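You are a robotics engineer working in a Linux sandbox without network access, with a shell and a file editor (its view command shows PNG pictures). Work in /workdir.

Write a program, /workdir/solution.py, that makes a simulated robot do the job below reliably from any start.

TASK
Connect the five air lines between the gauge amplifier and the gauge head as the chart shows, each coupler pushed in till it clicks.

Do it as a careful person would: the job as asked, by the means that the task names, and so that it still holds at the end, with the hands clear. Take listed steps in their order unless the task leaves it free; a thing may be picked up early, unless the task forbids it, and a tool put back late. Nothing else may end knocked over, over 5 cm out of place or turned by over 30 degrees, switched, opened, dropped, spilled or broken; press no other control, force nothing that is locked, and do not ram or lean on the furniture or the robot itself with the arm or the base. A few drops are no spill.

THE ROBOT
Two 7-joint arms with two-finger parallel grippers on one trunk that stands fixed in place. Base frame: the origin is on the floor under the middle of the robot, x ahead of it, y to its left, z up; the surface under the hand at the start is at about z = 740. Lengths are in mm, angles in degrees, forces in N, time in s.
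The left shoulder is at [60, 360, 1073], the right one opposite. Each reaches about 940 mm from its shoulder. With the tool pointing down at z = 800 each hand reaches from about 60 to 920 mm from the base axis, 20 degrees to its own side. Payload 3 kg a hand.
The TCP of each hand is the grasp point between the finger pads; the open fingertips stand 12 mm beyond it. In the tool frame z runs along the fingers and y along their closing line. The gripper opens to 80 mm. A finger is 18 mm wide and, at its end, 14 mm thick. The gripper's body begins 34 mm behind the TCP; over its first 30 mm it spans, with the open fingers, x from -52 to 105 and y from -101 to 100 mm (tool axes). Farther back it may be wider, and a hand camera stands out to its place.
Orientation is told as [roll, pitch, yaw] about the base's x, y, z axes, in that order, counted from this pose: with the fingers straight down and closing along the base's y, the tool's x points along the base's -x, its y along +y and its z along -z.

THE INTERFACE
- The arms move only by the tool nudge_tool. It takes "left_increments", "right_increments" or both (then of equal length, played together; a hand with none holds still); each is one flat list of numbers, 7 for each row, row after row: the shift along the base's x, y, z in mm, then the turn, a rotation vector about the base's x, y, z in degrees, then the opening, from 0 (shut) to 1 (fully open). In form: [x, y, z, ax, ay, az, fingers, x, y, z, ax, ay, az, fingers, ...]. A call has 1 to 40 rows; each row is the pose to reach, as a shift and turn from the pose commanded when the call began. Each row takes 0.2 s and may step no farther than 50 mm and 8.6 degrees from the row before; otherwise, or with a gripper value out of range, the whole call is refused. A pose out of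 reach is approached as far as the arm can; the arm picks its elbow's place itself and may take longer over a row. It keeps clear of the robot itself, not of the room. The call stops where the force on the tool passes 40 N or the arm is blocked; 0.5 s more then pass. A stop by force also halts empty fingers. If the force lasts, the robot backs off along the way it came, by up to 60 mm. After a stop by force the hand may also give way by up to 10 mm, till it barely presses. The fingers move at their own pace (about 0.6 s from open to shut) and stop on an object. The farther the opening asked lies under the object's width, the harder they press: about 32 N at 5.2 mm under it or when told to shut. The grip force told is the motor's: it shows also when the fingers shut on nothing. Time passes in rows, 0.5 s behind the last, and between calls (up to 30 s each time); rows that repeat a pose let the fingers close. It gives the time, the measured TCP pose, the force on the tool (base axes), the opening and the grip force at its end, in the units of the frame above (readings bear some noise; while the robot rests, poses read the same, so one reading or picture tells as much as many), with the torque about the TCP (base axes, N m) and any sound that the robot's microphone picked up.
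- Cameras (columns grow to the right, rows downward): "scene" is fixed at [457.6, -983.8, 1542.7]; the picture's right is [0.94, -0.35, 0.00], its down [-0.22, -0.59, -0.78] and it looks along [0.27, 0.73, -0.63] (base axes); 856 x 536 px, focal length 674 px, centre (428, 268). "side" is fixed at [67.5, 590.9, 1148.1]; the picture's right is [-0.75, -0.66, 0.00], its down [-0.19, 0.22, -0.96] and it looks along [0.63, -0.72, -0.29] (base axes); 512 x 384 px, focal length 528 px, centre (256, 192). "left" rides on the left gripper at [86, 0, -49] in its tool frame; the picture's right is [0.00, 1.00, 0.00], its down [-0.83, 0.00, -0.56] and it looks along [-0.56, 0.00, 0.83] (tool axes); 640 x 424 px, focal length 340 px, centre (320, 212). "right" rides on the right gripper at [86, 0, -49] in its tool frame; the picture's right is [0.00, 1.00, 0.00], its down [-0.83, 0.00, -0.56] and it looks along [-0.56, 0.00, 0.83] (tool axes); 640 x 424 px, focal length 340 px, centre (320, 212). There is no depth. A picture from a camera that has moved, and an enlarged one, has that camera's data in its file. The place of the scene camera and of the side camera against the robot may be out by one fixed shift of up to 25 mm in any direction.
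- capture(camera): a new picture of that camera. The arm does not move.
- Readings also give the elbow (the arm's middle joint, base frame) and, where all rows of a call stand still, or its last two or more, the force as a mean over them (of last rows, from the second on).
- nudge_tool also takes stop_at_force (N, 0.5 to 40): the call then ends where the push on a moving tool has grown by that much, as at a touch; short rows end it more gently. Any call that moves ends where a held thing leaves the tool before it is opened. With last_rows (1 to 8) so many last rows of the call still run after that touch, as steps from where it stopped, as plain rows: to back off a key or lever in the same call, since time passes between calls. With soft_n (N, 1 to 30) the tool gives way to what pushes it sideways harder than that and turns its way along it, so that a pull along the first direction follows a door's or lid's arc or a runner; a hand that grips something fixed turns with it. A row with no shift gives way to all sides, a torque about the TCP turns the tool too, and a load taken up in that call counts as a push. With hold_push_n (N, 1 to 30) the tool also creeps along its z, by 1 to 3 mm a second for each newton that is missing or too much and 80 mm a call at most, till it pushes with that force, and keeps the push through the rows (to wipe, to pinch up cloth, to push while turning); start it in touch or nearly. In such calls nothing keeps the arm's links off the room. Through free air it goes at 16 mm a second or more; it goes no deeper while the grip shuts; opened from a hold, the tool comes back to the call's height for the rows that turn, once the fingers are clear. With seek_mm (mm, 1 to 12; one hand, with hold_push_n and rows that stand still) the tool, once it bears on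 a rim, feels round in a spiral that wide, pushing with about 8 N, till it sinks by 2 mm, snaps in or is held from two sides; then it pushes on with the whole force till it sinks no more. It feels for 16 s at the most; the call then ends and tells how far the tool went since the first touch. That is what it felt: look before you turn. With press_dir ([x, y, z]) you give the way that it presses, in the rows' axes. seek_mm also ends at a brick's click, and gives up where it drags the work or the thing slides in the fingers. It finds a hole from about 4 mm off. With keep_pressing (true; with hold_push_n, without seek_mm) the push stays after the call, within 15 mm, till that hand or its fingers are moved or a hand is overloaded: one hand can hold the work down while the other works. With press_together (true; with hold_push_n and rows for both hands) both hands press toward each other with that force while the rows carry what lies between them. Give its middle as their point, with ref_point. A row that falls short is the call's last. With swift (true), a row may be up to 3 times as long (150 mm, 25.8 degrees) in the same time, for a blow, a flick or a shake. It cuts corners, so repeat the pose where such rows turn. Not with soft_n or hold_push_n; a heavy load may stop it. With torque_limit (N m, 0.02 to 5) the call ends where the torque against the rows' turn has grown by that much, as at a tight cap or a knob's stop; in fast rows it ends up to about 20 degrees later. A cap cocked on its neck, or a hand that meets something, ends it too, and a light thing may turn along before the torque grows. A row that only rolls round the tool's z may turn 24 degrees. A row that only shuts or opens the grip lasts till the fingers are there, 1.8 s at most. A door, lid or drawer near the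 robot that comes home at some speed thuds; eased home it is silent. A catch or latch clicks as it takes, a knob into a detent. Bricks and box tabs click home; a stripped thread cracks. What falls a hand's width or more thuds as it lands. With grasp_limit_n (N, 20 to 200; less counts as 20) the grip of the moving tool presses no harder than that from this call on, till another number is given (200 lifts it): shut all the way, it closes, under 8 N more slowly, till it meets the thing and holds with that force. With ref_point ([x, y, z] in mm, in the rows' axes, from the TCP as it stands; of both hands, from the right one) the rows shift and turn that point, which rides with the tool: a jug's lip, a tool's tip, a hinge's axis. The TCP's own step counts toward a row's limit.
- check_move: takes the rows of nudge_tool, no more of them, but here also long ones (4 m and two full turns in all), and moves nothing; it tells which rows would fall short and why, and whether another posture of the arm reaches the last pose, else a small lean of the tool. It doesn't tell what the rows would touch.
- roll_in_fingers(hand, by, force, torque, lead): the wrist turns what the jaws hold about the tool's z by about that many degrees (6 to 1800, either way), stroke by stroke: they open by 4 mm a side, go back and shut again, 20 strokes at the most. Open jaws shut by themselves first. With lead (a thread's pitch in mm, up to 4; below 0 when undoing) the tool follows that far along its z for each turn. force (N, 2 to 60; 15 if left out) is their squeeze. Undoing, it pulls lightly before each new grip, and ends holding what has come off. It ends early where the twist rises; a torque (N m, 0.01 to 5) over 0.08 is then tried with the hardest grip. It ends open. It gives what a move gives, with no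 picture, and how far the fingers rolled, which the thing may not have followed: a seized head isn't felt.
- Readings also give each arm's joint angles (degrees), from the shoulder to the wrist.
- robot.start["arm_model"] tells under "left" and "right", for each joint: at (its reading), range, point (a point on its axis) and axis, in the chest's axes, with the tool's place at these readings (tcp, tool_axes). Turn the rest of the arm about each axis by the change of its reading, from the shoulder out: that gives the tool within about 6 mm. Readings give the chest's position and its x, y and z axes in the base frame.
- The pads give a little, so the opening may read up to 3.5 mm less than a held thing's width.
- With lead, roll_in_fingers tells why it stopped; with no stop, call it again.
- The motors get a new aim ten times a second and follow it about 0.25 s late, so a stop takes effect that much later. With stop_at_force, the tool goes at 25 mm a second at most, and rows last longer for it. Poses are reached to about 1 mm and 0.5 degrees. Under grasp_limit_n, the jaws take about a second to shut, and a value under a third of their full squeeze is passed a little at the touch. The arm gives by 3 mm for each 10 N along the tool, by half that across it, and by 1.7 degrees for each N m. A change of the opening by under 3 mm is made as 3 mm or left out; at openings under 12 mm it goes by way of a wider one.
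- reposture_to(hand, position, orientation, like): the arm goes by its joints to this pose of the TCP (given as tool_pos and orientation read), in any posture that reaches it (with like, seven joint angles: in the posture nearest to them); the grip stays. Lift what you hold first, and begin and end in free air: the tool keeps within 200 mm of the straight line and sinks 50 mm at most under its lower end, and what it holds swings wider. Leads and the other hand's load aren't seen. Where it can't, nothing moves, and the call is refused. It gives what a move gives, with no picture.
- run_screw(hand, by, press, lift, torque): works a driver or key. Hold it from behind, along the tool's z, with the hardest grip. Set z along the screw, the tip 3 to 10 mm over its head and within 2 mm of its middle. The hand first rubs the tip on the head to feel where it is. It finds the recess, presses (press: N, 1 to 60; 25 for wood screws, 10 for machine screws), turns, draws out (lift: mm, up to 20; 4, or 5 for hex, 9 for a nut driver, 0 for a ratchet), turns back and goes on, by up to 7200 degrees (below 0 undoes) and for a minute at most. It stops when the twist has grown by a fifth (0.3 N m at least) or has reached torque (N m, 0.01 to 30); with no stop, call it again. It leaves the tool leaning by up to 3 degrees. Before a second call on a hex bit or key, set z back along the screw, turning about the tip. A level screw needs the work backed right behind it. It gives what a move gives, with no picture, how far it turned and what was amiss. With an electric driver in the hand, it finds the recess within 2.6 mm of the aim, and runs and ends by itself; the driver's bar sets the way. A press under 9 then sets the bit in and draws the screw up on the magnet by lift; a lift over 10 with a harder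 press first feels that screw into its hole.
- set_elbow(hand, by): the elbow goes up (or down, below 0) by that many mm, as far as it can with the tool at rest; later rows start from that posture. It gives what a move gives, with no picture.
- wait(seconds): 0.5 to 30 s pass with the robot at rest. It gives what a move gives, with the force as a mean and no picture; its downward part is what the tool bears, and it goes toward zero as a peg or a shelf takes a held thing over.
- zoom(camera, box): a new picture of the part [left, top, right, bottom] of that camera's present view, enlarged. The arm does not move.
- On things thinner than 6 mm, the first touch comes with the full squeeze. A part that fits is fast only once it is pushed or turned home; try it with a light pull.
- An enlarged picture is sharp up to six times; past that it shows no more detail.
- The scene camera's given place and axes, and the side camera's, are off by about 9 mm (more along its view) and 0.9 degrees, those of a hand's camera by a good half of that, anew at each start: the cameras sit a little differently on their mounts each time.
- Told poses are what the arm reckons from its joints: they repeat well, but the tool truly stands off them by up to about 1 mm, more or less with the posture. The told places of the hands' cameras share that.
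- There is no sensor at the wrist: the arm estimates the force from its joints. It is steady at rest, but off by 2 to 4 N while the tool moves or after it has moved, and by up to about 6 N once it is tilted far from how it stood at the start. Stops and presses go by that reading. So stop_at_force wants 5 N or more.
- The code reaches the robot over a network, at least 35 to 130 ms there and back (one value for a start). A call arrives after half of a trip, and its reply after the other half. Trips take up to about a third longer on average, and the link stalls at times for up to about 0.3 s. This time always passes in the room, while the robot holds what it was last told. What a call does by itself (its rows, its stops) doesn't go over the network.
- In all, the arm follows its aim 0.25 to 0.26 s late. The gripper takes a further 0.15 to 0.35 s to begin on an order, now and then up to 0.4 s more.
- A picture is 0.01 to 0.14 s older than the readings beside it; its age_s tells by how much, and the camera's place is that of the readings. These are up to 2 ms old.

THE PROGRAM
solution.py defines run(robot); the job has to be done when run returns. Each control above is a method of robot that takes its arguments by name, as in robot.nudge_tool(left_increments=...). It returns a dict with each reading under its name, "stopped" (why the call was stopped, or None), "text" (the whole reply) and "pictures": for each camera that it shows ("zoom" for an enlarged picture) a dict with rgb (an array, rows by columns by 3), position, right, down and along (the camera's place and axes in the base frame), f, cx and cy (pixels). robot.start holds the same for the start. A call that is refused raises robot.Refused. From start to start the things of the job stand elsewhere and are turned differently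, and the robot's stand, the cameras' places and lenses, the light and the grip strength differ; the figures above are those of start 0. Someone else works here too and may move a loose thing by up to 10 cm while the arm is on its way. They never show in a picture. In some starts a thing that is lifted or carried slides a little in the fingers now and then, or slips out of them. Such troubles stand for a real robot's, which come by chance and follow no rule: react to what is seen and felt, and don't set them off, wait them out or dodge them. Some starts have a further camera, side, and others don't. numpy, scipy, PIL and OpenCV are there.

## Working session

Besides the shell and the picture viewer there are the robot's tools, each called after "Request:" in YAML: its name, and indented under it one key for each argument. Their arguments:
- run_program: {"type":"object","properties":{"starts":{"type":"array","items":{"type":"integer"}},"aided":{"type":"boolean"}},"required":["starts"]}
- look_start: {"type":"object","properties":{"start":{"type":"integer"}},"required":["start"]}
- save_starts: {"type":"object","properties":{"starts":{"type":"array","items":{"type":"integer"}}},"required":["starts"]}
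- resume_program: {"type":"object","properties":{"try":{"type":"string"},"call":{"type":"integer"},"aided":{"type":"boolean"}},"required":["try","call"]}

Start 0 reads:
time: 0.0
left_tool_pos: [569.1, 164.3, 1039.7]
left_orientation: [0.0, 0.0, 0.0]
left_contact_force: [0.0, 0.0, 0.0]
left_wrist_torque: [0.0, 0.0, 0.0]
left_width: 80.0
left_finger_force: 0.1
left_joint angles: [13.5, 1.5, 7.6, 121.6, -0.2, 57.0, 21.2]
left_elbow: [145.1, 327.9, 1386.8]
right_tool_pos: [461.5, -328.1, 1112.8]
right_orientation: [0.1, 0.1, -0.1]
right_contact_force: [0.0, 0.0, 0.0]
right_wrist_torque: [0.0, 0.0, 0.0]
right_width: 80.0
right_finger_force: 0.2
right_joint angles: [0.0, -27.3, 4.0, 139.9, 2.1, 67.5, 2.8]
right_elbow: [-12.0, -354.0, 1391.8]
chest position: [-0.1, 0.0, 1073.0]
chest axes: [[1.0, 0.0, 0.0], [0.0, 1.0, 0.0], [0.0, 0.0, 1.0]]
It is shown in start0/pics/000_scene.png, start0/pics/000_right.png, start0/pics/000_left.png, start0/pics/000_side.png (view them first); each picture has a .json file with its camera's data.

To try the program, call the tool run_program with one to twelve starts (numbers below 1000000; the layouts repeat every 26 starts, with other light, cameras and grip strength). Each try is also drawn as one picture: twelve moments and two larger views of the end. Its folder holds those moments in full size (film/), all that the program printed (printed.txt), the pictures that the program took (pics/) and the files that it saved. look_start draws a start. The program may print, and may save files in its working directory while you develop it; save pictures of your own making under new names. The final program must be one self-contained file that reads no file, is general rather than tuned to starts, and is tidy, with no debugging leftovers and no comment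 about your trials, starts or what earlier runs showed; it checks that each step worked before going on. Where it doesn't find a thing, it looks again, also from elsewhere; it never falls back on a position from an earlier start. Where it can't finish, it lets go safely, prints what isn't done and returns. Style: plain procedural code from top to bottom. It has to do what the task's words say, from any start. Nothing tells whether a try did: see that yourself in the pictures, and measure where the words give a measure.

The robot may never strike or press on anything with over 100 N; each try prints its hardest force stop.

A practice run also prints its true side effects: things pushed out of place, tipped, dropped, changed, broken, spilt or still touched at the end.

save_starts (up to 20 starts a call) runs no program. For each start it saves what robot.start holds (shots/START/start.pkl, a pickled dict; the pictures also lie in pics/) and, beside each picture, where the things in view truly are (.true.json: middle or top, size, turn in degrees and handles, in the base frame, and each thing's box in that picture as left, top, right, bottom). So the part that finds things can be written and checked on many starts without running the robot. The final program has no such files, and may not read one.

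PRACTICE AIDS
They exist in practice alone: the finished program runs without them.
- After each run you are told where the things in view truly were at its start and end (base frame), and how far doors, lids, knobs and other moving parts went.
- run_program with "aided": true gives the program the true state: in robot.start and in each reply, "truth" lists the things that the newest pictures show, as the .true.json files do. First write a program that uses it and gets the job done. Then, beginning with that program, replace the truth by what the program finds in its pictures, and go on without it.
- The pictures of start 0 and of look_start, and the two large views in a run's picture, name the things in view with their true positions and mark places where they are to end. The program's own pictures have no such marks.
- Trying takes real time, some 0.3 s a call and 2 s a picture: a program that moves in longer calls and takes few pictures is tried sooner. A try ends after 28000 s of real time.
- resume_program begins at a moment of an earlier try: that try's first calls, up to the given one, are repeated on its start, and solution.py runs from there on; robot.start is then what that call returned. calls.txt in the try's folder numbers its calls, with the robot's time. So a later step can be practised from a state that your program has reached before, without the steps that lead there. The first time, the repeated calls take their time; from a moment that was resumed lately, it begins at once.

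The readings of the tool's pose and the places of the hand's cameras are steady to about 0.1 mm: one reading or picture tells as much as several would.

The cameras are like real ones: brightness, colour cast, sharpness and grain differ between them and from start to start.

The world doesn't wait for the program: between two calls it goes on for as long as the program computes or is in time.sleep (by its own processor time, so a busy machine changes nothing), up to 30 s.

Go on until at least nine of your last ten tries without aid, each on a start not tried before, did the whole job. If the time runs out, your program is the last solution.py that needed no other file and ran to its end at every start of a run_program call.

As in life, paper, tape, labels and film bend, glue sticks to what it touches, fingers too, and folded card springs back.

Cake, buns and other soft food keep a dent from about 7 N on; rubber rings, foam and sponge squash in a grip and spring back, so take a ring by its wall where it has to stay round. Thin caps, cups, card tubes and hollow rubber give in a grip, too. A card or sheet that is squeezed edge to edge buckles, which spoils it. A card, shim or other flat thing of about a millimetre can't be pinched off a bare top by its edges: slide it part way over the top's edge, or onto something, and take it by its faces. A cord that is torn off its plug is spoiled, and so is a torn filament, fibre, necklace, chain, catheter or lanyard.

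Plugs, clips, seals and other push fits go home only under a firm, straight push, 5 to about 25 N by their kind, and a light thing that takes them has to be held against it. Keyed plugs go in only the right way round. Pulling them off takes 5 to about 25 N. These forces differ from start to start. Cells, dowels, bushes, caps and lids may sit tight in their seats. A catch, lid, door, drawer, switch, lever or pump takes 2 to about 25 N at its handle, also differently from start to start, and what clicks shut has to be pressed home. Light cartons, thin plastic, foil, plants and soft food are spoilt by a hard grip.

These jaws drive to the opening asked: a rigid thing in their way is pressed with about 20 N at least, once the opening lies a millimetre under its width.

```bash
cd /workdir; ls -laR . | head -50; cat start0/pics/*.json; nproc; free -g; python3 -c "import cv2, scipy, numpy; print(cv2.__version__, scipy.__version__, numpy.__version__)"; pip list 2>/dev/null
```

```text
.:
total 16
drwxr-xr-x  4 agent agent 4096 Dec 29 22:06 .
drwxr-xr-x 22 root  root  4096 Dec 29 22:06 ..
drwxr-xr-x  2 agent agent 4096 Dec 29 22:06 pics
drwxr-xr-x  3 agent agent 4096 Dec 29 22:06 start0

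./pics:
total 8
drwxr-xr-x 2 agent agent 4096 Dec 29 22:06 .
drwxr-xr-x 4 agent agent 4096 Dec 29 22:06 ..

./start0:
total 12
drwxr-xr-x 3 agent agent 4096 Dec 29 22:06 .
drwxr-xr-x 4 agent agent 4096 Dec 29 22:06 ..
drwxr-xr-x 2 agent agent 4096 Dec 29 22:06 pics

./start0/pics:
total 1752
drwxr-xr-x 2 agent agent   4096 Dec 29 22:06 .
drwxr-xr-x 3 agent agent   4096 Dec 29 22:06 ..
-rw-r--r-- 1 agent agent    195 Jan  1  1970 000_left.json
-rw-r--r-- 1 agent agent 382070 Jan  1  1970 000_left.png
-rw-r--r-- 1 agent agent    192 Jan  1  1970 000_right.json
-rw-r--r-- 1 agent agent 419745 Jan  1  1970 000_right.png
-rw-r--r-- 1 agent agent    195 Jan  1  1970 000_scene.json
-rw-r--r-- 1 agent agent 649939 Jan  1  1970 000_scene.png
-rw-r--r-- 1 agent agent    195 Jan  1  1970 000_side.json
-rw-r--r-- 1 agent agent 311178 Jan  1  1970 000_side.png
{"position": [483.5, 164.8, 1088.5], "right": [0.0014, 1.0, -0.0007], "down": [0.8262, -0.0008, 0.5633], "along": [0.5633, -0.0013, -0.8262], "f": 340.0, "cx": 320.0, "cy": 212.0, "age_s": 0.049}{"position": [376.2, -328.3, 1162.4], "right": [0.003, 1.0, 0.001], "down": [0.8268, -0.003, 0.5625], "along": [0.5625, -0.0008, -0.8268], "f": 340.0, "cx": 320.0, "cy": 212.0, "age_s": 0.047}{"position": [457.6, -983.8, 1542.7], "right": [0.9381, -0.3464, 0.0], "down": [-0.218, -0.5904, -0.7771], "along": [0.2692, 0.729, -0.6294], "f": 673.8, "cx": 428.0, "cy": 268.0, "age_s": 0.035}{"position": [67.5, 590.9, 1148.1], "right": [-0.7539, -0.657, 0.0], "down": [-0.1936, 0.2222, -0.9556], "along": [0.6279, -0.7204, -0.2947], "f": 527.5, "cx": 256.0, "cy": 192.0, "age_s": 0.044}2
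               total        used        free      shared  buff/cache   available
Mem:               3           0           3           0           0           3
Swap:              0           0           0
4.12.0 1.16.1 2.3.5
```

View /workdir/start0/pics/000_scene.png

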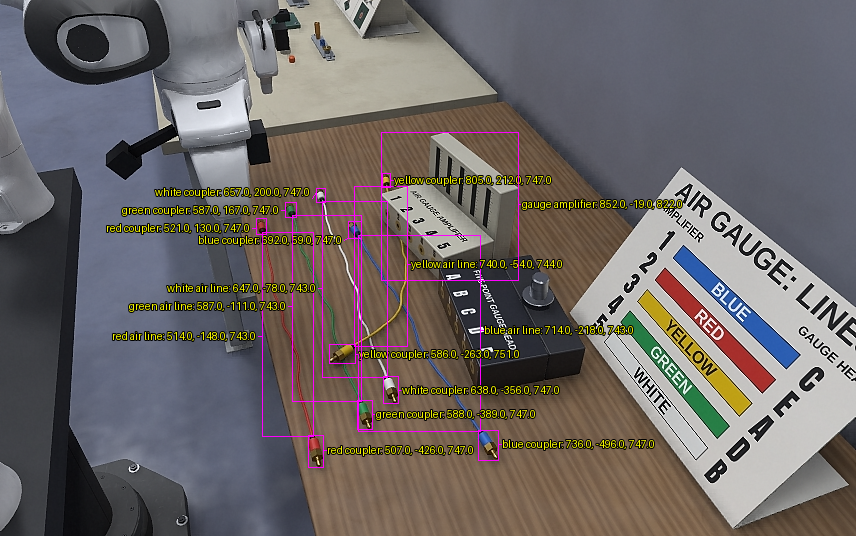

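View /workdir/start0/pics/000_right.png

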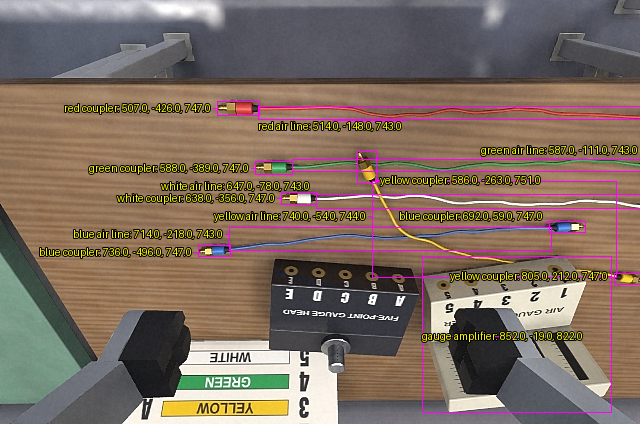

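View /workdir/start0/pics/000_left.png

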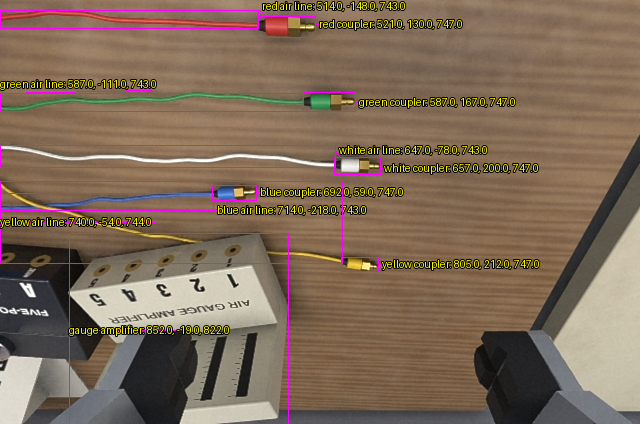

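View /workdir/start0/pics/000_side.png

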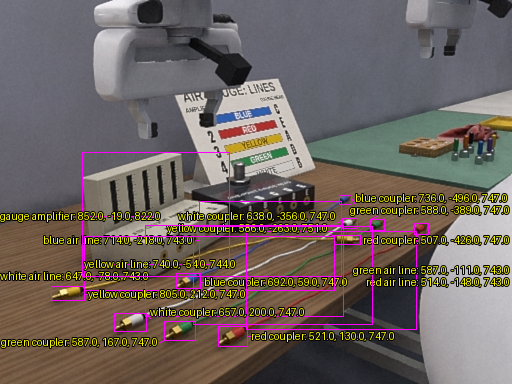

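Request:
save_starts:
  starts: [0,1,2,3,4,5,6,7,8,9,10,11,12,13,14,15,16,17,18,19]

```text
shots/0: start.pkl, pics/000_scene.true.json, pics/000_right.true.json, pics/000_left.true.json, pics/000_side.true.json
shots/1: start.pkl, pics/000_scene.true.json, pics/000_right.true.json, pics/000_left.true.json, pics/000_side.true.json
shots/2: start.pkl, pics/000_scene.true.json, pics/000_right.true.json, pics/000_left.true.json, pics/000_side.true.json
shots/3: start.pkl, pics/000_scene.true.json, pics/000_right.true.json, pics/000_left.true.json, pics/000_side.true.json
shots/4: start.pkl, pics/000_scene.true.json, pics/000_right.true.json, pics/000_left.true.json, pics/000_side.true.json
shots/5: start.pkl, pics/000_scene.true.json, pics/000_right.true.json, pics/000_left.true.json, pics/000_side.true.json
shots/6: start.pkl, pics/000_scene.true.json, pics/000_right.true.json, pics/000_left.true.json, pics/000_side.true.json
shots/7: start.pkl, pics/000_scene.true.json, pics/000_right.true.json, pics/000_left.true.json, pics/000_side.true.json
shots/8: start.pkl, pics/000_scene.true.json, pics/000_right.true.json, pics/000_left.true.json, pics/000_side.true.json
shots/9: start.pkl, pics/000_scene.true.json, pics/000_right.true.json, pics/000_left.true.json, pics/000_side.true.json
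shots/10: start.pkl, pics/000_scene.true.json, pics/000_right.true.json, pics/000_left.true.json, pics/000_side.true.json
shots/11: start.pkl, pics/000_scene.true.json, pics/000_right.true.json, pics/000_left.true.json, pics/000_side.true.json
shots/12: start.pkl, pics/000_scene.true.json, pics/000_right.true.json, pics/000_left.true.json, pics/000_side.true.json
shots/13: start.pkl, pics/000_scene.true.json, pics/000_right.true.json, pics/000_left.true.json, pics/000_side.true.json
shots/14: start.pkl, pics/000_scene.true.json, pics/000_right.true.json, pics/000_left.true.json, pics/000_side.true.json
shots/15: start.pkl, pics/000_scene.true.json, pics/000_right.true.json, pics/000_left.true.json, pics/000_side.true.json
shots/16: start.pkl, pics/000_scene.true.json, pics/000_right.true.json, pics/000_left.true.json, pics/000_side.true.json
shots/17: start.pkl, pics/000_scene.true.json, pics/000_right.true.json, pics/000_left.true.json, pics/000_side.true.json
shots/18: start.pkl, pics/000_scene.true.json, pics/000_right.true.json, pics/000_left.true.json, pics/000_side.true.json
shots/19: start.pkl, pics/000_scene.true.json, pics/000_right.true.json, pics/000_left.true.json, pics/000_side.true.json
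```

Request:
save_starts:
  starts: [20,21,22,23,24,25,26,27,28,29,30,31,32,33,34,35,36,37,38,39]

```text
shots/20: start.pkl, pics/000_scene.true.json, pics/000_right.true.json, pics/000_left.true.json, pics/000_side.true.json
shots/21: start.pkl, pics/000_scene.true.json, pics/000_right.true.json, pics/000_left.true.json, pics/000_side.true.json
shots/22: start.pkl, pics/000_scene.true.json, pics/000_right.true.json, pics/000_left.true.json, pics/000_side.true.json
shots/23: start.pkl, pics/000_scene.true.json, pics/000_right.true.json, pics/000_left.true.json, pics/000_side.true.json
shots/24: start.pkl, pics/000_scene.true.json, pics/000_right.true.json, pics/000_left.true.json, pics/000_side.true.json
shots/25: start.pkl, pics/000_scene.true.json, pics/000_right.true.json, pics/000_left.true.json, pics/000_side.true.json
shots/26: start.pkl, pics/000_scene.true.json, pics/000_right.true.json, pics/000_left.true.json, pics/000_side.true.json
shots/27: start.pkl, pics/000_scene.true.json, pics/000_right.true.json, pics/000_left.true.json, pics/000_side.true.json
shots/28: start.pkl, pics/000_scene.true.json, pics/000_right.true.json, pics/000_left.true.json, pics/000_side.true.json
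shots/29: start.pkl, pics/000_scene.true.json, pics/000_right.true.json, pics/000_left.true.json, pics/000_side.true.json
shots/30: start.pkl, pics/000_scene.true.json, pics/000_right.true.json, pics/000_left.true.json, pics/000_side.true.json
shots/31: start.pkl, pics/000_scene.true.json, pics/000_right.true.json, pics/000_left.true.json, pics/000_side.true.json
shots/32: start.pkl, pics/000_scene.true.json, pics/000_right.true.json, pics/000_left.true.json, pics/000_side.true.json
shots/33: start.pkl, pics/000_scene.true.json, pics/000_right.true.json, pics/000_left.true.json, pics/000_side.true.json
shots/34: start.pkl, pics/000_scene.true.json, pics/000_right.true.json, pics/000_left.true.json, pics/000_side.true.json
shots/35: start.pkl, pics/000_scene.true.json, pics/000_right.true.json, pics/000_left.true.json, pics/000_side.true.json
shots/36: start.pkl, pics/000_scene.true.json, pics/000_right.true.json, pics/000_left.true.json, pics/000_side.true.json
shots/37: start.pkl, pics/000_scene.true.json, pics/000_right.true.json, pics/000_left.true.json, pics/000_side.true.json
shots/38: start.pkl, pics/000_scene.true.json, pics/000_right.true.json, pics/000_left.true.json, pics/000_side.true.json
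shots/39: start.pkl, pics/000_scene.true.json, pics/000_right.true.json, pics/000_left.true.json, pics/000_side.true.json
```

```bash
cd /workdir; ls shots/0 shots/0/pics; cat shots/0/pics/000_scene.true.json; echo; python3 -c "
import pickle
d=pickle.load(open('shots/0/start.pkl','rb'))
for k,v in d.items():
    if k=='pictures':
        for c,p in v.items(): print(c,{a:(b.shape if hasattr(b,'shape') and b.ndim>1 else b) for a,b in p.items()})
    else: print(k,':',v)
"
```

```text
shots/0:
pics
start.pkl

shots/0/pics:
000_left.json
000_left.png
000_left.true.json
000_right.json
000_right.png
000_right.true.json
000_scene.json
000_scene.png
000_scene.true.json
000_side.json
000_side.png
000_side.true.json
{"time_s": 0.0, "things": [{"name": "blue air line", "centre": [714.0, -218.0, 743.0], "corners": [[694.0, 36.0, 747.0], [735.0, -473.0, 747.0], [735.0, -473.0, 747.0], [694.0, 36.0, 747.0]], "top_z": 747.0, "box": [358, 235, 480, 431]}, {"name": "blue coupler", "centre": [692.0, 59.0, 747.0], "size": [17.0, 15.0, 50.0], "yaw": -175.0, "tilt": 90, "foot_top_z": [740.0, 755.0], "box": [348, 221, 361, 238]}, {"name": "blue coupler", "centre": [736.0, -496.0, 747.0], "size": [17.0, 15.0, 50.0], "yaw": -176.0, "tilt": 90, "foot_top_z": [740.0, 755.0], "box": [478, 430, 498, 460]}, {"name": "red air line", "centre": [514.0, -148.0, 743.0], "corners": [[521.0, 107.0, 747.0], [507.0, -403.0, 747.0], [507.0, -403.0, 747.0], [521.0, 107.0, 747.0]], "top_z": 747.0, "box": [262, 232, 313, 436]}, {"name": "red coupler", "centre": [521.0, 130.0, 747.0], "size": [17.0, 15.0, 50.0], "yaw": 178.0, "tilt": 90, "foot_top_z": [740.0, 755.0], "box": [256, 218, 266, 234]}, {"name": "red coupler", "centre": [507.0, -426.0, 747.0], "size": [17.0, 15.0, 50.0], "yaw": 178.0, "tilt": 90, "foot_top_z":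 [740.0, 755.0], "box": [308, 435, 323, 467]}, {"name": "yellow air line", "centre": [740.0, -54.0, 744.0], "corners": [[607.0, -252.0, 750.0], [607.0, -252.0, 750.0], [801.0, 189.0, 748.0], [801.0, 189.0, 748.0]], "top_z": 750.0, "box": [354, 186, 407, 346]}, {"name": "yellow coupler", "centre": [805.0, 212.0, 747.0], "size": [17.0, 15.0, 50.0], "yaw": 168.0, "tilt": 90, "foot_top_z": [740.0, 755.0], "box": [382, 173, 390, 187]}, {"name": "yellow coupler", "centre": [586.0, -263.0, 751.0], "size": [17.0, 15.0, 50.0], "yaw": 118.0, "tilt": 93, "foot_top_z": [740.0, 762.0], "box": [329, 344, 355, 363]}, {"name": "green air line", "centre": [587.0, -111.0, 743.0], "corners": [[587.0, 144.0, 747.0], [588.0, -366.0, 747.0], [588.0, -366.0, 747.0], [587.0, 144.0, 747.0]], "top_z": 747.0, "box": [292, 215, 361, 401]}, {"name": "green coupler", "centre": [587.0, 167.0, 747.0], "size": [17.0, 15.0, 50.0], "yaw": -180.0, "tilt": 90, "foot_top_z": [740.0, 755.0], "box": [285, 202, 296, 217]}, {"name": "green coupler", "centre": [588.0, -389.0, 747.0], "size": [17.0, 15.0, 50.0], "yaw": -180.0, "tilt": 90, "foot_top_z": [740.0, 755.0], "box": [357, 400, 372, 429]}, {"name": "white air line", "centre": [647.0, -78.0, 743.0], "corners": [[638.0, -333.0, 747.0], [638.0, -333.0, 747.0], [656.0, 177.0, 747.0], [656.0, 177.0, 747.0]], "top_z": 747.0, "box": [322, 201, 387, 377]}, {"name": "white coupler", "centre": [657.0, 200.0, 747.0], "size": [17.0, 15.0, 50.0], "yaw": 178.0, "tilt": 90, "foot_top_z": [740.0, 755.0], "box": [316, 188, 325, 202]}, {"name": "white coupler", "centre": [638.0, -356.0, 747.0], "size": [17.0, 15.0, 50.0], "yaw": 178.0, "tilt": 90, "foot_top_z": [740.0, 755.0], "box": [383, 376, 398, 403]}, {"name": "gauge amplifier", "centre": [852.0, -19.0, 822.0], "size":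 [235.0, 150.0, 160.0], "yaw": -79.0, "tilt": 2, "foot_top_z": [740.0, 904.0], "box": [381, 132, 518, 280]}]}
stopped : None
text : time: 0.0
left_tool_pos: [569.1, 164.3, 1039.7]
left_orientation: [0.0, 0.0, 0.0]
left_contact_force: [0.0, 0.0, 0.0]
left_wrist_torque: [0.0, 0.0, 0.0]
left_width: 80.0
left_finger_force: 0.1
left_joint angles: [13.5, 1.5, 7.6, 121.6, -0.2, 57.0, 21.2]
left_elbow: [145.1, 327.9, 1386.8]
right_tool_pos: [461.5, -328.1, 1112.8]
right_orientation: [0.1, 0.1, -0.1]
right_contact_force: [0.0, 0.0, 0.0]
right_wrist_torque: [0.0, 0.0, 0.0]
right_width: 80.0
right_finger_force: 0.2
right_joint angles: [0.0, -27.3, 4.0, 139.9, 2.1, 67.5, 2.8]
right_elbow: [-12.0, -354.0, 1391.8]
chest position: [-0.1, 0.0, 1073.0]
chest axes: [[1.0, 0.0, 0.0], [0.0, 1.0, 0.0], [0.0, 0.0, 1.0]]
time : 0.0
left_tool_pos : [569.1, 164.3, 1039.7]
left_orientation : [0.0, 0.0, 0.0]
left_contact_force : [0.0, 0.0, 0.0]
left_wrist_torque : [0.0, 0.0, 0.0]
left_width : 80.0
left_finger_force : 0.1
left_joint angles : [13.5, 1.5, 7.6, 121.6, -0.2, 57.0, 21.2]
left_elbow : [145.1, 327.9, 1386.8]
right_tool_pos : [461.5, -328.1, 1112.8]
right_orientation : [0.1, 0.1, -0.1]
right_contact_force : [0.0, 0.0, 0.0]
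right_wrist_torque : [0.0, 0.0, 0.0]
right_width : 80.0
right_finger_force : 0.2
right_joint angles : [0.0, -27.3, 4.0, 139.9, 2.1, 67.5, 2.8]
right_elbow : [-12.0, -354.0, 1391.8]
chest position : [-0.1, 0.0, 1073.0]
chest axes : [[1.0, 0.0, 0.0], [0.0, 1.0, 0.0], [0.0, 0.0, 1.0]]
scene {'position': array([ 457.6, -983.8, 1542.7]), 'right': array([ 0.9381, -0.3464,  0.    ]), 'down': array([-0.218 , -0.5904, -0.7771]), 'along': array([ 0.2692,  0.729 , -0.6294]), 'f': 673.8, 'cx': 428.0, 'cy': 268.0, 'age_s': 0.035, 'rgb': (536, 856, 3)}
right {'position': array([ 376.2, -328.3, 1162.4]), 'right': array([0.003, 1.   , 0.001]), 'down': array([ 0.8268, -0.003 ,  0.5625]), 'along': array([ 5.625e-01, -8.000e-04, -8.268e-01]), 'f': 340.0, 'cx': 320.0, 'cy': 212.0, 'age_s': 0.047, 'rgb': (424, 640, 3)}
left {'position': array([ 483.5,  164.8, 1088.5]), 'right': array([ 1.4e-03,  1.0e+00, -7.0e-04]), 'down': array([ 8.262e-01, -8.000e-04,  5.633e-01]), 'along': array([ 0.5633, -0.0013, -0.8262]), 'f': 340.0, 'cx': 320.0, 'cy': 212.0, 'age_s': 0.049, 'rgb': (424, 640, 3)}
side {'position': array([  67.5,  590.9, 1148.1]), 'right': array([-0.7539, -0.657 ,  0.    ]), 'down': array([-0.1936,  0.2222, -0.9556]), 'along': array([ 0.6279, -0.7204, -0.2947]), 'f': 527.5, 'cx': 256.0, 'cy': 192.0, 'age_s': 0.044, 'rgb': (384, 512, 3)}
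arm_model : {'left': {'at': [13.5, 1.48, 7.57, 121.55, -0.22, 57.0, 21.19], 'range': [[-164.0, 164.0], [-99.0, 99.0], [-164.0, 164.0], [6.0, 174.0], [-164.0, 164.0], [-33.0, 179.0], [-209.0, 119.0]], 'point': [[60.0, 360.0, 0.0], [60.0, 360.0, 0.0], [67.9, 358.1, 315.9], [144.9, 328.4, 313.8], [487.1, 196.1, 173.7], [487.1, 196.1, 173.7], [569.1, 164.3, 66.7]], 'axis': [[0.0, 0.0, -1.0], [0.2334, 0.9724, 0.0], [-0.0251, 0.006, -0.9997], [0.3595, 0.9331, -0.0034], [-0.7818, 0.3032, 0.5449], [0.3614, 0.9324, -0.0002], [0.0005, 0.0001, 1.0]], 'slides': [False, False, False, False, False, False, False], 'tcp': [569.1, 164.3, -33.3], 'tool_axes': [[-1.0, 0.0, 0.0005], [0.0, 1.0, -0.0001], [-0.0005, -0.0001, -1.0]]}, 'right': {'at': [-0.03, -27.29, 4.02, 139.86, 2.07, 67.48, 2.83], 'range': [[-164.0, 164.0], [-99.0, 99.0], [-164.0, 164.0], [6.0, 174.0], [-164.0, 164.0], [-33.0, 179.0], [-209.0, 119.0]], 'point': [[60.0, -360.0, 0.0], [60.0, -360.0, 0.0], [-84.9, -359.9, 280.8], [-11.7, -354.2, 318.6], [373.9, -332.6, 247.0], [373.9, -332.6, 247.0], [461.6, -328.3, 139.9]], 'axis': [[0.0, 0.0, 1.0], [0.0005, 1.0, 0.0], [-0.4585, 0.0002, 0.8887], [-0.0617, 0.9976, -0.0321], [0.922, 0.0447, -0.3845], [-0.0479, 0.9989, 0.0012], [-0.0017, 0.0011, -1.0]], 'slides': [False, False, False, False, False, False, False], 'tcp': [461.4, -328.2, 39.9], 'tool_axes': [[-1.0, 0.0015, 0.0017], [0.0015, 1.0, 0.0011], [-0.0017, 0.0011, -1.0]]}}
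```

```bash
cd /workdir; mkdir -p dev/v; cat > dev/mont.py <<'EOF'
import sys,pickle,numpy as np,cv2
def load(s): return pickle.load(open(f'/workdir/shots/{s}/start.pkl','rb'))
if __name__=='__main__':
    cam=sys.argv[1]; out=sys.argv[2]; cols=int(sys.argv[3]); sc=float(sys.argv[4]); ss=[int(a) for a in sys.argv[5:]]
    ims=[]
    for s in ss:
        d=load(s)['pictures']
        if cam not in d: continue
        im=cv2.resize(d[cam]['rgb'][:,:,::-1].copy(),None,fx=sc,fy=sc,interpolation=cv2.INTER_AREA)
        cv2.putText(im,str(s),(5,25),0,0.8,(0,255,255),2); ims.append(im)
    H=max(i.shape[0] for i in ims); W=max(i.shape[1] for i in ims)
    rows=(len(ims)+cols-1)//cols
    M=np.zeros((rows*H,cols*W,3),np.uint8)
    for k,i in enumerate(ims): M[k//cols*H:k//cols*H+i.shape[0],k%cols*W:k%cols*W+i.shape[1]]=i
    cv2.imwrite(out,M)
EOF
python3 dev/mont.py scene dev/v/a.png 3 0.75 1 2 3 4 5 6 7 8 9
python3 dev/mont.py scene dev/v/b.png 3 0.75 10 11 12 13 14 15 16 17 18
python3 dev/mont.py scene dev/v/c.png 3 0.75 19 20 21 22 23 24 25 26 27
python3 - <<'EOF'
import json,pickle,glob
for s in range(40):
    d=pickle.load(open(f'shots/{s}/start.pkl','rb'))
    th={}
    for f in glob.glob(f'shots/{s}/pics/*.true.json'):
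        for t in json.load(open(f))['things']:
            th[(t['name'],tuple(t['centre']))]=t
    print(s,list(d['pictures']),d['left_tool_pos'],d['right_tool_pos'],d['chest position'],d['pictures']['scene']['position'], d['arm_model']['left']['point'][0])
    print('    ',[(t['name'],t['centre'],t.get('yaw'),t.get('size'),t.get('foot_top_z')) for t in th.values() if 'coupler' not in t['name'] and 'line' not in t['name']])
EOF
```

```text
0 ['scene', 'right', 'left', 'side'] [569.1, 164.3, 1039.7] [461.5, -328.1, 1112.8] [-0.1, 0.0, 1073.0] [ 457.6 -983.8 1542.7] [60.0, 360.0, 0.0]
     [('gauge amplifier', [852.0, -19.0, 822.0], -79.0, [235.0, 150.0, 160.0], [740.0, 904.0])]
1 ['scene', 'right', 'left', 'side'] [564.5, 335.5, 1128.3] [533.0, -202.9, 1034.1] [0.1, -0.1, 1073.0] [ 145.6  795.9 1181.8] [60.0, 360.0, 0.0]
     [('gauge head', [798.0, -148.0, 795.0], -97.0, [235.0, 170.0, 110.0], [740.0, 850.0])]
2 ['scene', 'right', 'left', 'side'] [588.6, 122.6, 1070.6] [574.9, -336.5, 1081.4] [-0.1, 0.1, 1072.8] [ 150.8  555.7 1280.3] [60.0, 360.0, 0.0]
     [('gauge head', [803.0, -285.0, 795.0], -98.0, [235.0, 170.0, 110.0], [740.0, 850.0])]
3 ['scene', 'right', 'left', 'side'] [501.5, 319.3, 1115.6] [607.6, -215.9, 1043.7] [-0.1, -0.0, 1073.1] [  178.1 -1058.7  1651.7] [60.0, 360.0, 0.0]
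     [('gauge head', [806.0, -82.0, 795.0], -86.0, [235.0, 170.0, 110.0], [740.0, 850.0])]
4 ['scene', 'right', 'left', 'side'] [483.9, 270.7, 1100.9] [554.3, -220.5, 1029.7] [0.2, -0.0, 1073.0] [ 707.8  537.2 1771.5] [60.0, 360.0, 0.0]
     [('gauge head', [803.0, -150.0, 797.0], -98.0, [235.0, 170.0, 110.0], [740.0, 853.0])]
5 ['scene', 'right', 'left', 'side'] [544.6, 236.7, 1053.1] [521.6, -285.3, 1117.5] [0.1, 0.0, 1073.1] [ -48.7 -671.9 1472.1] [60.0, 360.0, 0.0]
     [('gauge amplifier', [856.0, 81.0, 822.0], -89.0, [235.0, 150.0, 160.0], [740.0, 904.0])]
6 ['scene', 'right', 'left', 'side'] [571.9, 198.6, 1048.5] [525.9, -305.2, 1096.5] [-0.0, 0.2, 1073.1] [  62.8 -733.5 1589.2] [60.0, 360.0, 0.0]
     [('gauge amplifier', [825.0, 37.0, 820.0], -82.0, [235.0, 150.0, 160.0], [740.0, 900.0])]
7 ['scene', 'right', 'left', 'side'] [596.1, 213.1, 1108.6] [553.5, -297.5, 1096.1] [-0.0, -0.0, 1073.1] [ 124.1 -750.  1545.7] [60.0, 360.0, 0.0]
     [('gauge amplifier', [802.0, 95.0, 820.0], -93.0, [235.0, 150.0, 160.0], [740.0, 900.0])]
8 ['scene', 'right', 'left', 'side'] [505.1, 203.0, 1083.8] [600.6, -289.0, 1086.2] [0.1, 0.1, 1073.0] [  50.7  689.  1254.1] [60.0, 360.0, 0.0]
     [('gauge head', [793.0, -187.0, 795.0], -92.0, [235.0, 170.0, 110.0], [740.0, 850.0])]
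9 ['scene', 'right', 'left', 'side'] [489.0, 190.4, 1062.4] [636.3, -278.6, 1124.1] [-0.0, 0.0, 1073.0] [ 286.7  812.1 1084.3] [60.0, 360.0, 0.0]
     [('gauge head', [872.0, -176.0, 795.0], -90.0, [235.0, 170.0, 110.0], [740.0, 850.0])]
10 ['scene', 'right', 'left', 'side'] [521.7, 219.7, 1124.9] [498.5, -295.3, 1068.9] [0.1, -0.0, 1072.8] [ 368.   721.1 1459.1] [60.0, 360.0, 0.0]
     []
11 ['scene', 'right', 'left', 'side'] [487.1, 224.4, 1029.2] [510.4, -192.5, 1130.0] [-0.1, 0.1, 1073.0] [ -86.3 -999.1 1639.2] [60.0, 360.0, 0.0]
     [('gauge amplifier', [829.0, 128.0, 820.0], -90.0, [235.0, 150.0, 160.0], [740.0, 900.0])]
12 ['scene', 'right', 'left', 'side'] [537.8, 294.2, 1100.3] [589.6, -217.1, 1057.0] [0.2, -0.1, 1072.8] [ 280.2 -897.6 1430.1] [60.0, 360.0, 0.0]
     [('gauge head', [813.0, -134.0, 795.0], -88.0, [235.0, 170.0, 110.0], [740.0, 850.0])]
13 ['scene', 'right', 'left', 'side'] [449.8, 291.7, 1068.8] [538.5, -140.1, 1130.4] [-0.2, 0.0, 1073.0] [ 222.2  865.3 1128.3] [60.0, 360.0, 0.0]
     []
14 ['scene', 'right', 'left', 'side'] [526.3, 158.5, 1098.4] [518.6, -184.3, 1082.8] [-0.1, -0.0, 1073.0] [  44.   684.5 1222.4] [60.0, 360.0, 0.0]
     [('gauge amplifier', [814.0, 121.0, 820.0], -73.0, [235.0, 150.0, 160.0], [740.0, 900.0])]
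15 ['scene', 'right', 'left', 'side'] [506.3, 266.0, 1089.9] [650.7, -217.5, 1041.4] [-0.1, 0.0, 1073.1] [  37.7  725.1 1154.7] [60.0, 360.0, 0.0]
     [('gauge head', [825.0, -135.0, 795.0], -90.0, [235.0, 170.0, 110.0], [740.0, 850.0])]
16 ['scene', 'right', 'left', 'side'] [508.2, 228.6, 1086.6] [592.8, -345.4, 1026.7] [-0.1, 0.0, 1073.0] [ 183.9 -791.8 1526.4] [60.0, 360.0, 0.0]
     [('gauge head', [867.0, -183.0, 795.0], -94.0, [235.0, 170.0, 110.0], [740.0, 850.0])]
17 ['scene', 'right', 'left', 'side'] [535.7, 310.9, 1124.2] [492.1, -169.0, 1030.0] [0.0, -0.1, 1073.1] [ 331.5  894.4 1144.6] [60.0, 360.0, 0.0]
     [('gauge head', [817.0, -139.0, 795.0], -90.0, [235.0, 170.0, 110.0], [740.0, 850.0])]
18 ['scene', 'right', 'left', 'side'] [598.7, 234.1, 1059.7] [480.6, -250.3, 1074.2] [0.2, -0.2, 1073.1] [1087.3  245.5 1756.7] [60.0, 360.0, 0.0]
     [('gauge amplifier', [861.0, 100.0, 820.0], -74.0, [235.0, 150.0, 160.0], [740.0, 900.0])]
19 ['scene', 'right', 'left', 'side'] [591.5, 111.4, 1129.8] [512.4, -355.6, 1027.1] [0.0, -0.0, 1073.0] [ 744.8 -791.5 1671.1] [60.0, 360.0, 0.0]
     [('gauge head', [788.0, -235.0, 797.0], -91.0, [235.0, 170.0, 110.0], [740.0, 854.0])]
20 ['scene', 'right', 'left', 'side'] [482.1, 343.0, 1125.2] [651.2, -168.4, 1048.3] [0.1, 0.0, 1072.8] [ 364.1  919.6 1169.6] [60.0, 360.0, 0.0]
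     [('gauge head', [786.0, -73.0, 795.0], -89.0, [235.0, 170.0, 110.0], [740.0, 850.0])]
21 ['scene', 'right', 'left', 'side'] [467.2, 310.4, 1049.7] [591.7, -219.8, 1079.8] [-0.0, -0.0, 1073.0] [ 592.   746.  1566.9] [60.0, 360.0, 0.0]
     [('gauge head', [867.0, -82.0, 795.0], -90.0, [235.0, 170.0, 110.0], [740.0, 850.0])]
22 ['scene', 'right', 'left', 'side'] [614.3, 263.0, 1094.2] [501.8, -153.1, 1088.5] [-0.2, 0.2, 1073.0] [  188.6 -1167.2  1578.3] [60.0, 360.0, 0.0]
     [('gauge amplifier', [850.0, 130.0, 820.0], -88.0, [235.0, 150.0, 160.0], [740.0, 900.0])]
23 ['scene', 'right', 'left', 'side'] [566.9, 164.0, 1041.6] [590.4, -240.3, 1094.6] [0.0, -0.0, 1073.0] [ 766.6 -608.2 1715.8] [60.0, 360.0, 0.0]
     [('gauge head', [841.0, -173.0, 795.0], -89.0, [235.0, 170.0, 110.0], [740.0, 850.0])]
24 ['scene', 'right', 'left', 'side'] [530.9, 262.5, 1032.7] [593.6, -117.4, 1098.9] [0.0, 0.0, 1073.1] [ 304.8  939.2 1099. ] [60.0, 360.0, 0.0]
     [('gauge head', [810.0, -91.0, 795.0], -89.0, [235.0, 170.0, 110.0], [740.0, 850.0])]
25 ['scene', 'right', 'left', 'side'] [540.9, 195.1, 1115.7] [483.6, -233.5, 1082.6] [-0.1, 0.2, 1072.9] [  78.8  638.4 1291.9] [60.0, 360.0, 0.0]
     []
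26 ['scene', 'right', 'left', 'side'] [636.6, 132.7, 1086.3] [422.9, -306.6, 1047.7] [-0.0, -0.0, 1072.9] [ 495.9 -857.4 1686. ] [60.0, 360.0, 0.0]
     [('gauge amplifier', [852.0, -19.0, 822.0], -79.0, [235.0, 150.0, 160.0], [740.0, 904.0])]
27 ['scene', 'right', 'left', 'side'] [587.7, 275.7, 1114.5] [536.1, -197.1, 1069.2] [-0.1, 0.1, 1073.1] [  70.9  734.1 1235. ] [60.0, 360.0, 0.0]
     [('gauge head', [798.0, -148.0, 795.0], -97.0, [235.0, 170.0, 110.0], [740.0, 850.0])]
28 ['scene', 'right', 'left', 'side'] [528.1, 157.2, 1121.9] [522.3, -418.6, 1085.9] [0.1, -0.0, 1072.9] [ 253.2  657.6 1082. ] [60.0, 360.0, 0.0]
     [('gauge head', [803.0, -285.0, 795.0], -98.0, [235.0, 170.0, 110.0], [740.0, 850.0])]
29 ['scene', 'right', 'left', 'side'] [431.7, 279.2, 1085.5] [549.8, -158.8, 1030.7] [0.0, -0.1, 1073.0] [ 475.1  561.  1739.9] [60.0, 360.0, 0.0]
     [('gauge head', [806.0, -82.0, 795.0], -86.0, [235.0, 170.0, 110.0], [740.0, 850.0])]
30 ['scene', 'right', 'left', 'side'] [534.7, 241.6, 1103.5] [557.2, -192.6, 1085.9] [0.1, 0.2, 1073.0] [  205.6 -1063.7  1773.2] [60.0, 360.0, 0.0]
     [('gauge head', [803.0, -150.0, 797.0], -98.0, [235.0, 170.0, 110.0], [740.0, 853.0])]
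31 ['scene', 'right', 'left', 'side'] [490.6, 210.7, 1119.0] [597.1, -216.8, 1106.5] [0.1, -0.0, 1073.1] [  112.1 -1012.9  1833.4] [60.0, 360.0, 0.0]
     [('gauge head', [825.0, -185.0, 795.0], -90.0, [235.0, 170.0, 110.0], [740.0, 850.0])]
32 ['scene', 'right', 'left', 'side'] [580.3, 131.0, 1057.5] [473.3, -329.6, 1077.6] [0.1, -0.0, 1073.0] [  85.9 -878.5 1448.3] [60.0, 360.0, 0.0]
     [('gauge amplifier', [825.0, 37.0, 820.0], -82.0, [235.0, 150.0, 160.0], [740.0, 900.0])]
33 ['scene', 'right', 'left', 'side'] [530.5, 204.2, 1096.4] [495.1, -206.5, 1112.6] [0.0, -0.0, 1073.1] [ 175.2  743.  1219.4] [60.0, 360.0, 0.0]
     [('gauge amplifier', [802.0, 96.0, 820.0], -93.0, [235.0, 150.0, 160.0], [740.0, 900.0])]
34 ['scene', 'right', 'left', 'side'] [543.4, 203.5, 1038.8] [593.8, -214.3, 1041.9] [-0.0, -0.0, 1072.8] [ 139.8 -764.7 1480.5] [60.0, 360.0, 0.0]
     [('gauge head', [793.0, -187.0, 795.0], -92.0, [235.0, 170.0, 110.0], [740.0, 850.0])]
35 ['scene', 'right', 'left', 'side'] [544.5, 213.6, 1031.6] [499.3, -242.4, 1030.1] [0.2, 0.1, 1072.9] [ 454.1 -868.7 1575. ] [60.0, 360.0, 0.0]
     [('gauge amplifier', [846.0, 104.0, 820.0], -78.0, [235.0, 150.0, 160.0], [740.0, 900.0])]
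36 ['scene', 'right', 'left', 'side'] [614.0, 223.0, 1057.6] [568.3, -313.5, 1060.2] [0.2, 0.0, 1073.1] [ 113.5 -794.2 1469.9] [60.0, 360.0, 0.0]
     [('gauge amplifier', [848.0, 106.0, 820.0], -89.0, [235.0, 150.0, 160.0], [740.0, 900.0])]
37 ['scene', 'right', 'left', 'side'] [551.9, 196.6, 1079.7] [576.8, -213.3, 1036.2] [0.1, 0.0, 1073.1] [ 168.1 -739.1 1546.4] [60.0, 360.0, 0.0]
     [('gauge head', [809.0, -133.0, 795.0], -85.0, [235.0, 170.0, 110.0], [740.0, 850.0])]
38 ['scene', 'right', 'left', 'side'] [579.7, 244.4, 1130.5] [531.4, -198.7, 1034.3] [-0.1, -0.1, 1073.0] [ -54.2 -678.9 1413.1] [60.0, 360.0, 0.0]
     [('gauge head', [813.0, -135.0, 795.0], -88.0, [235.0, 170.0, 110.0], [740.0, 850.0])]
39 ['scene', 'right', 'left', 'side'] [513.8, 228.8, 1065.7] [641.1, -180.4, 1090.9] [0.1, 0.0, 1072.9] [ 263.7 -641.6 1622.7] [60.0, 360.0, 0.0]
     [('gauge head', [853.0, -73.0, 797.0], -89.0, [235.0, 170.0, 110.0], [740.0, 854.0])]
```

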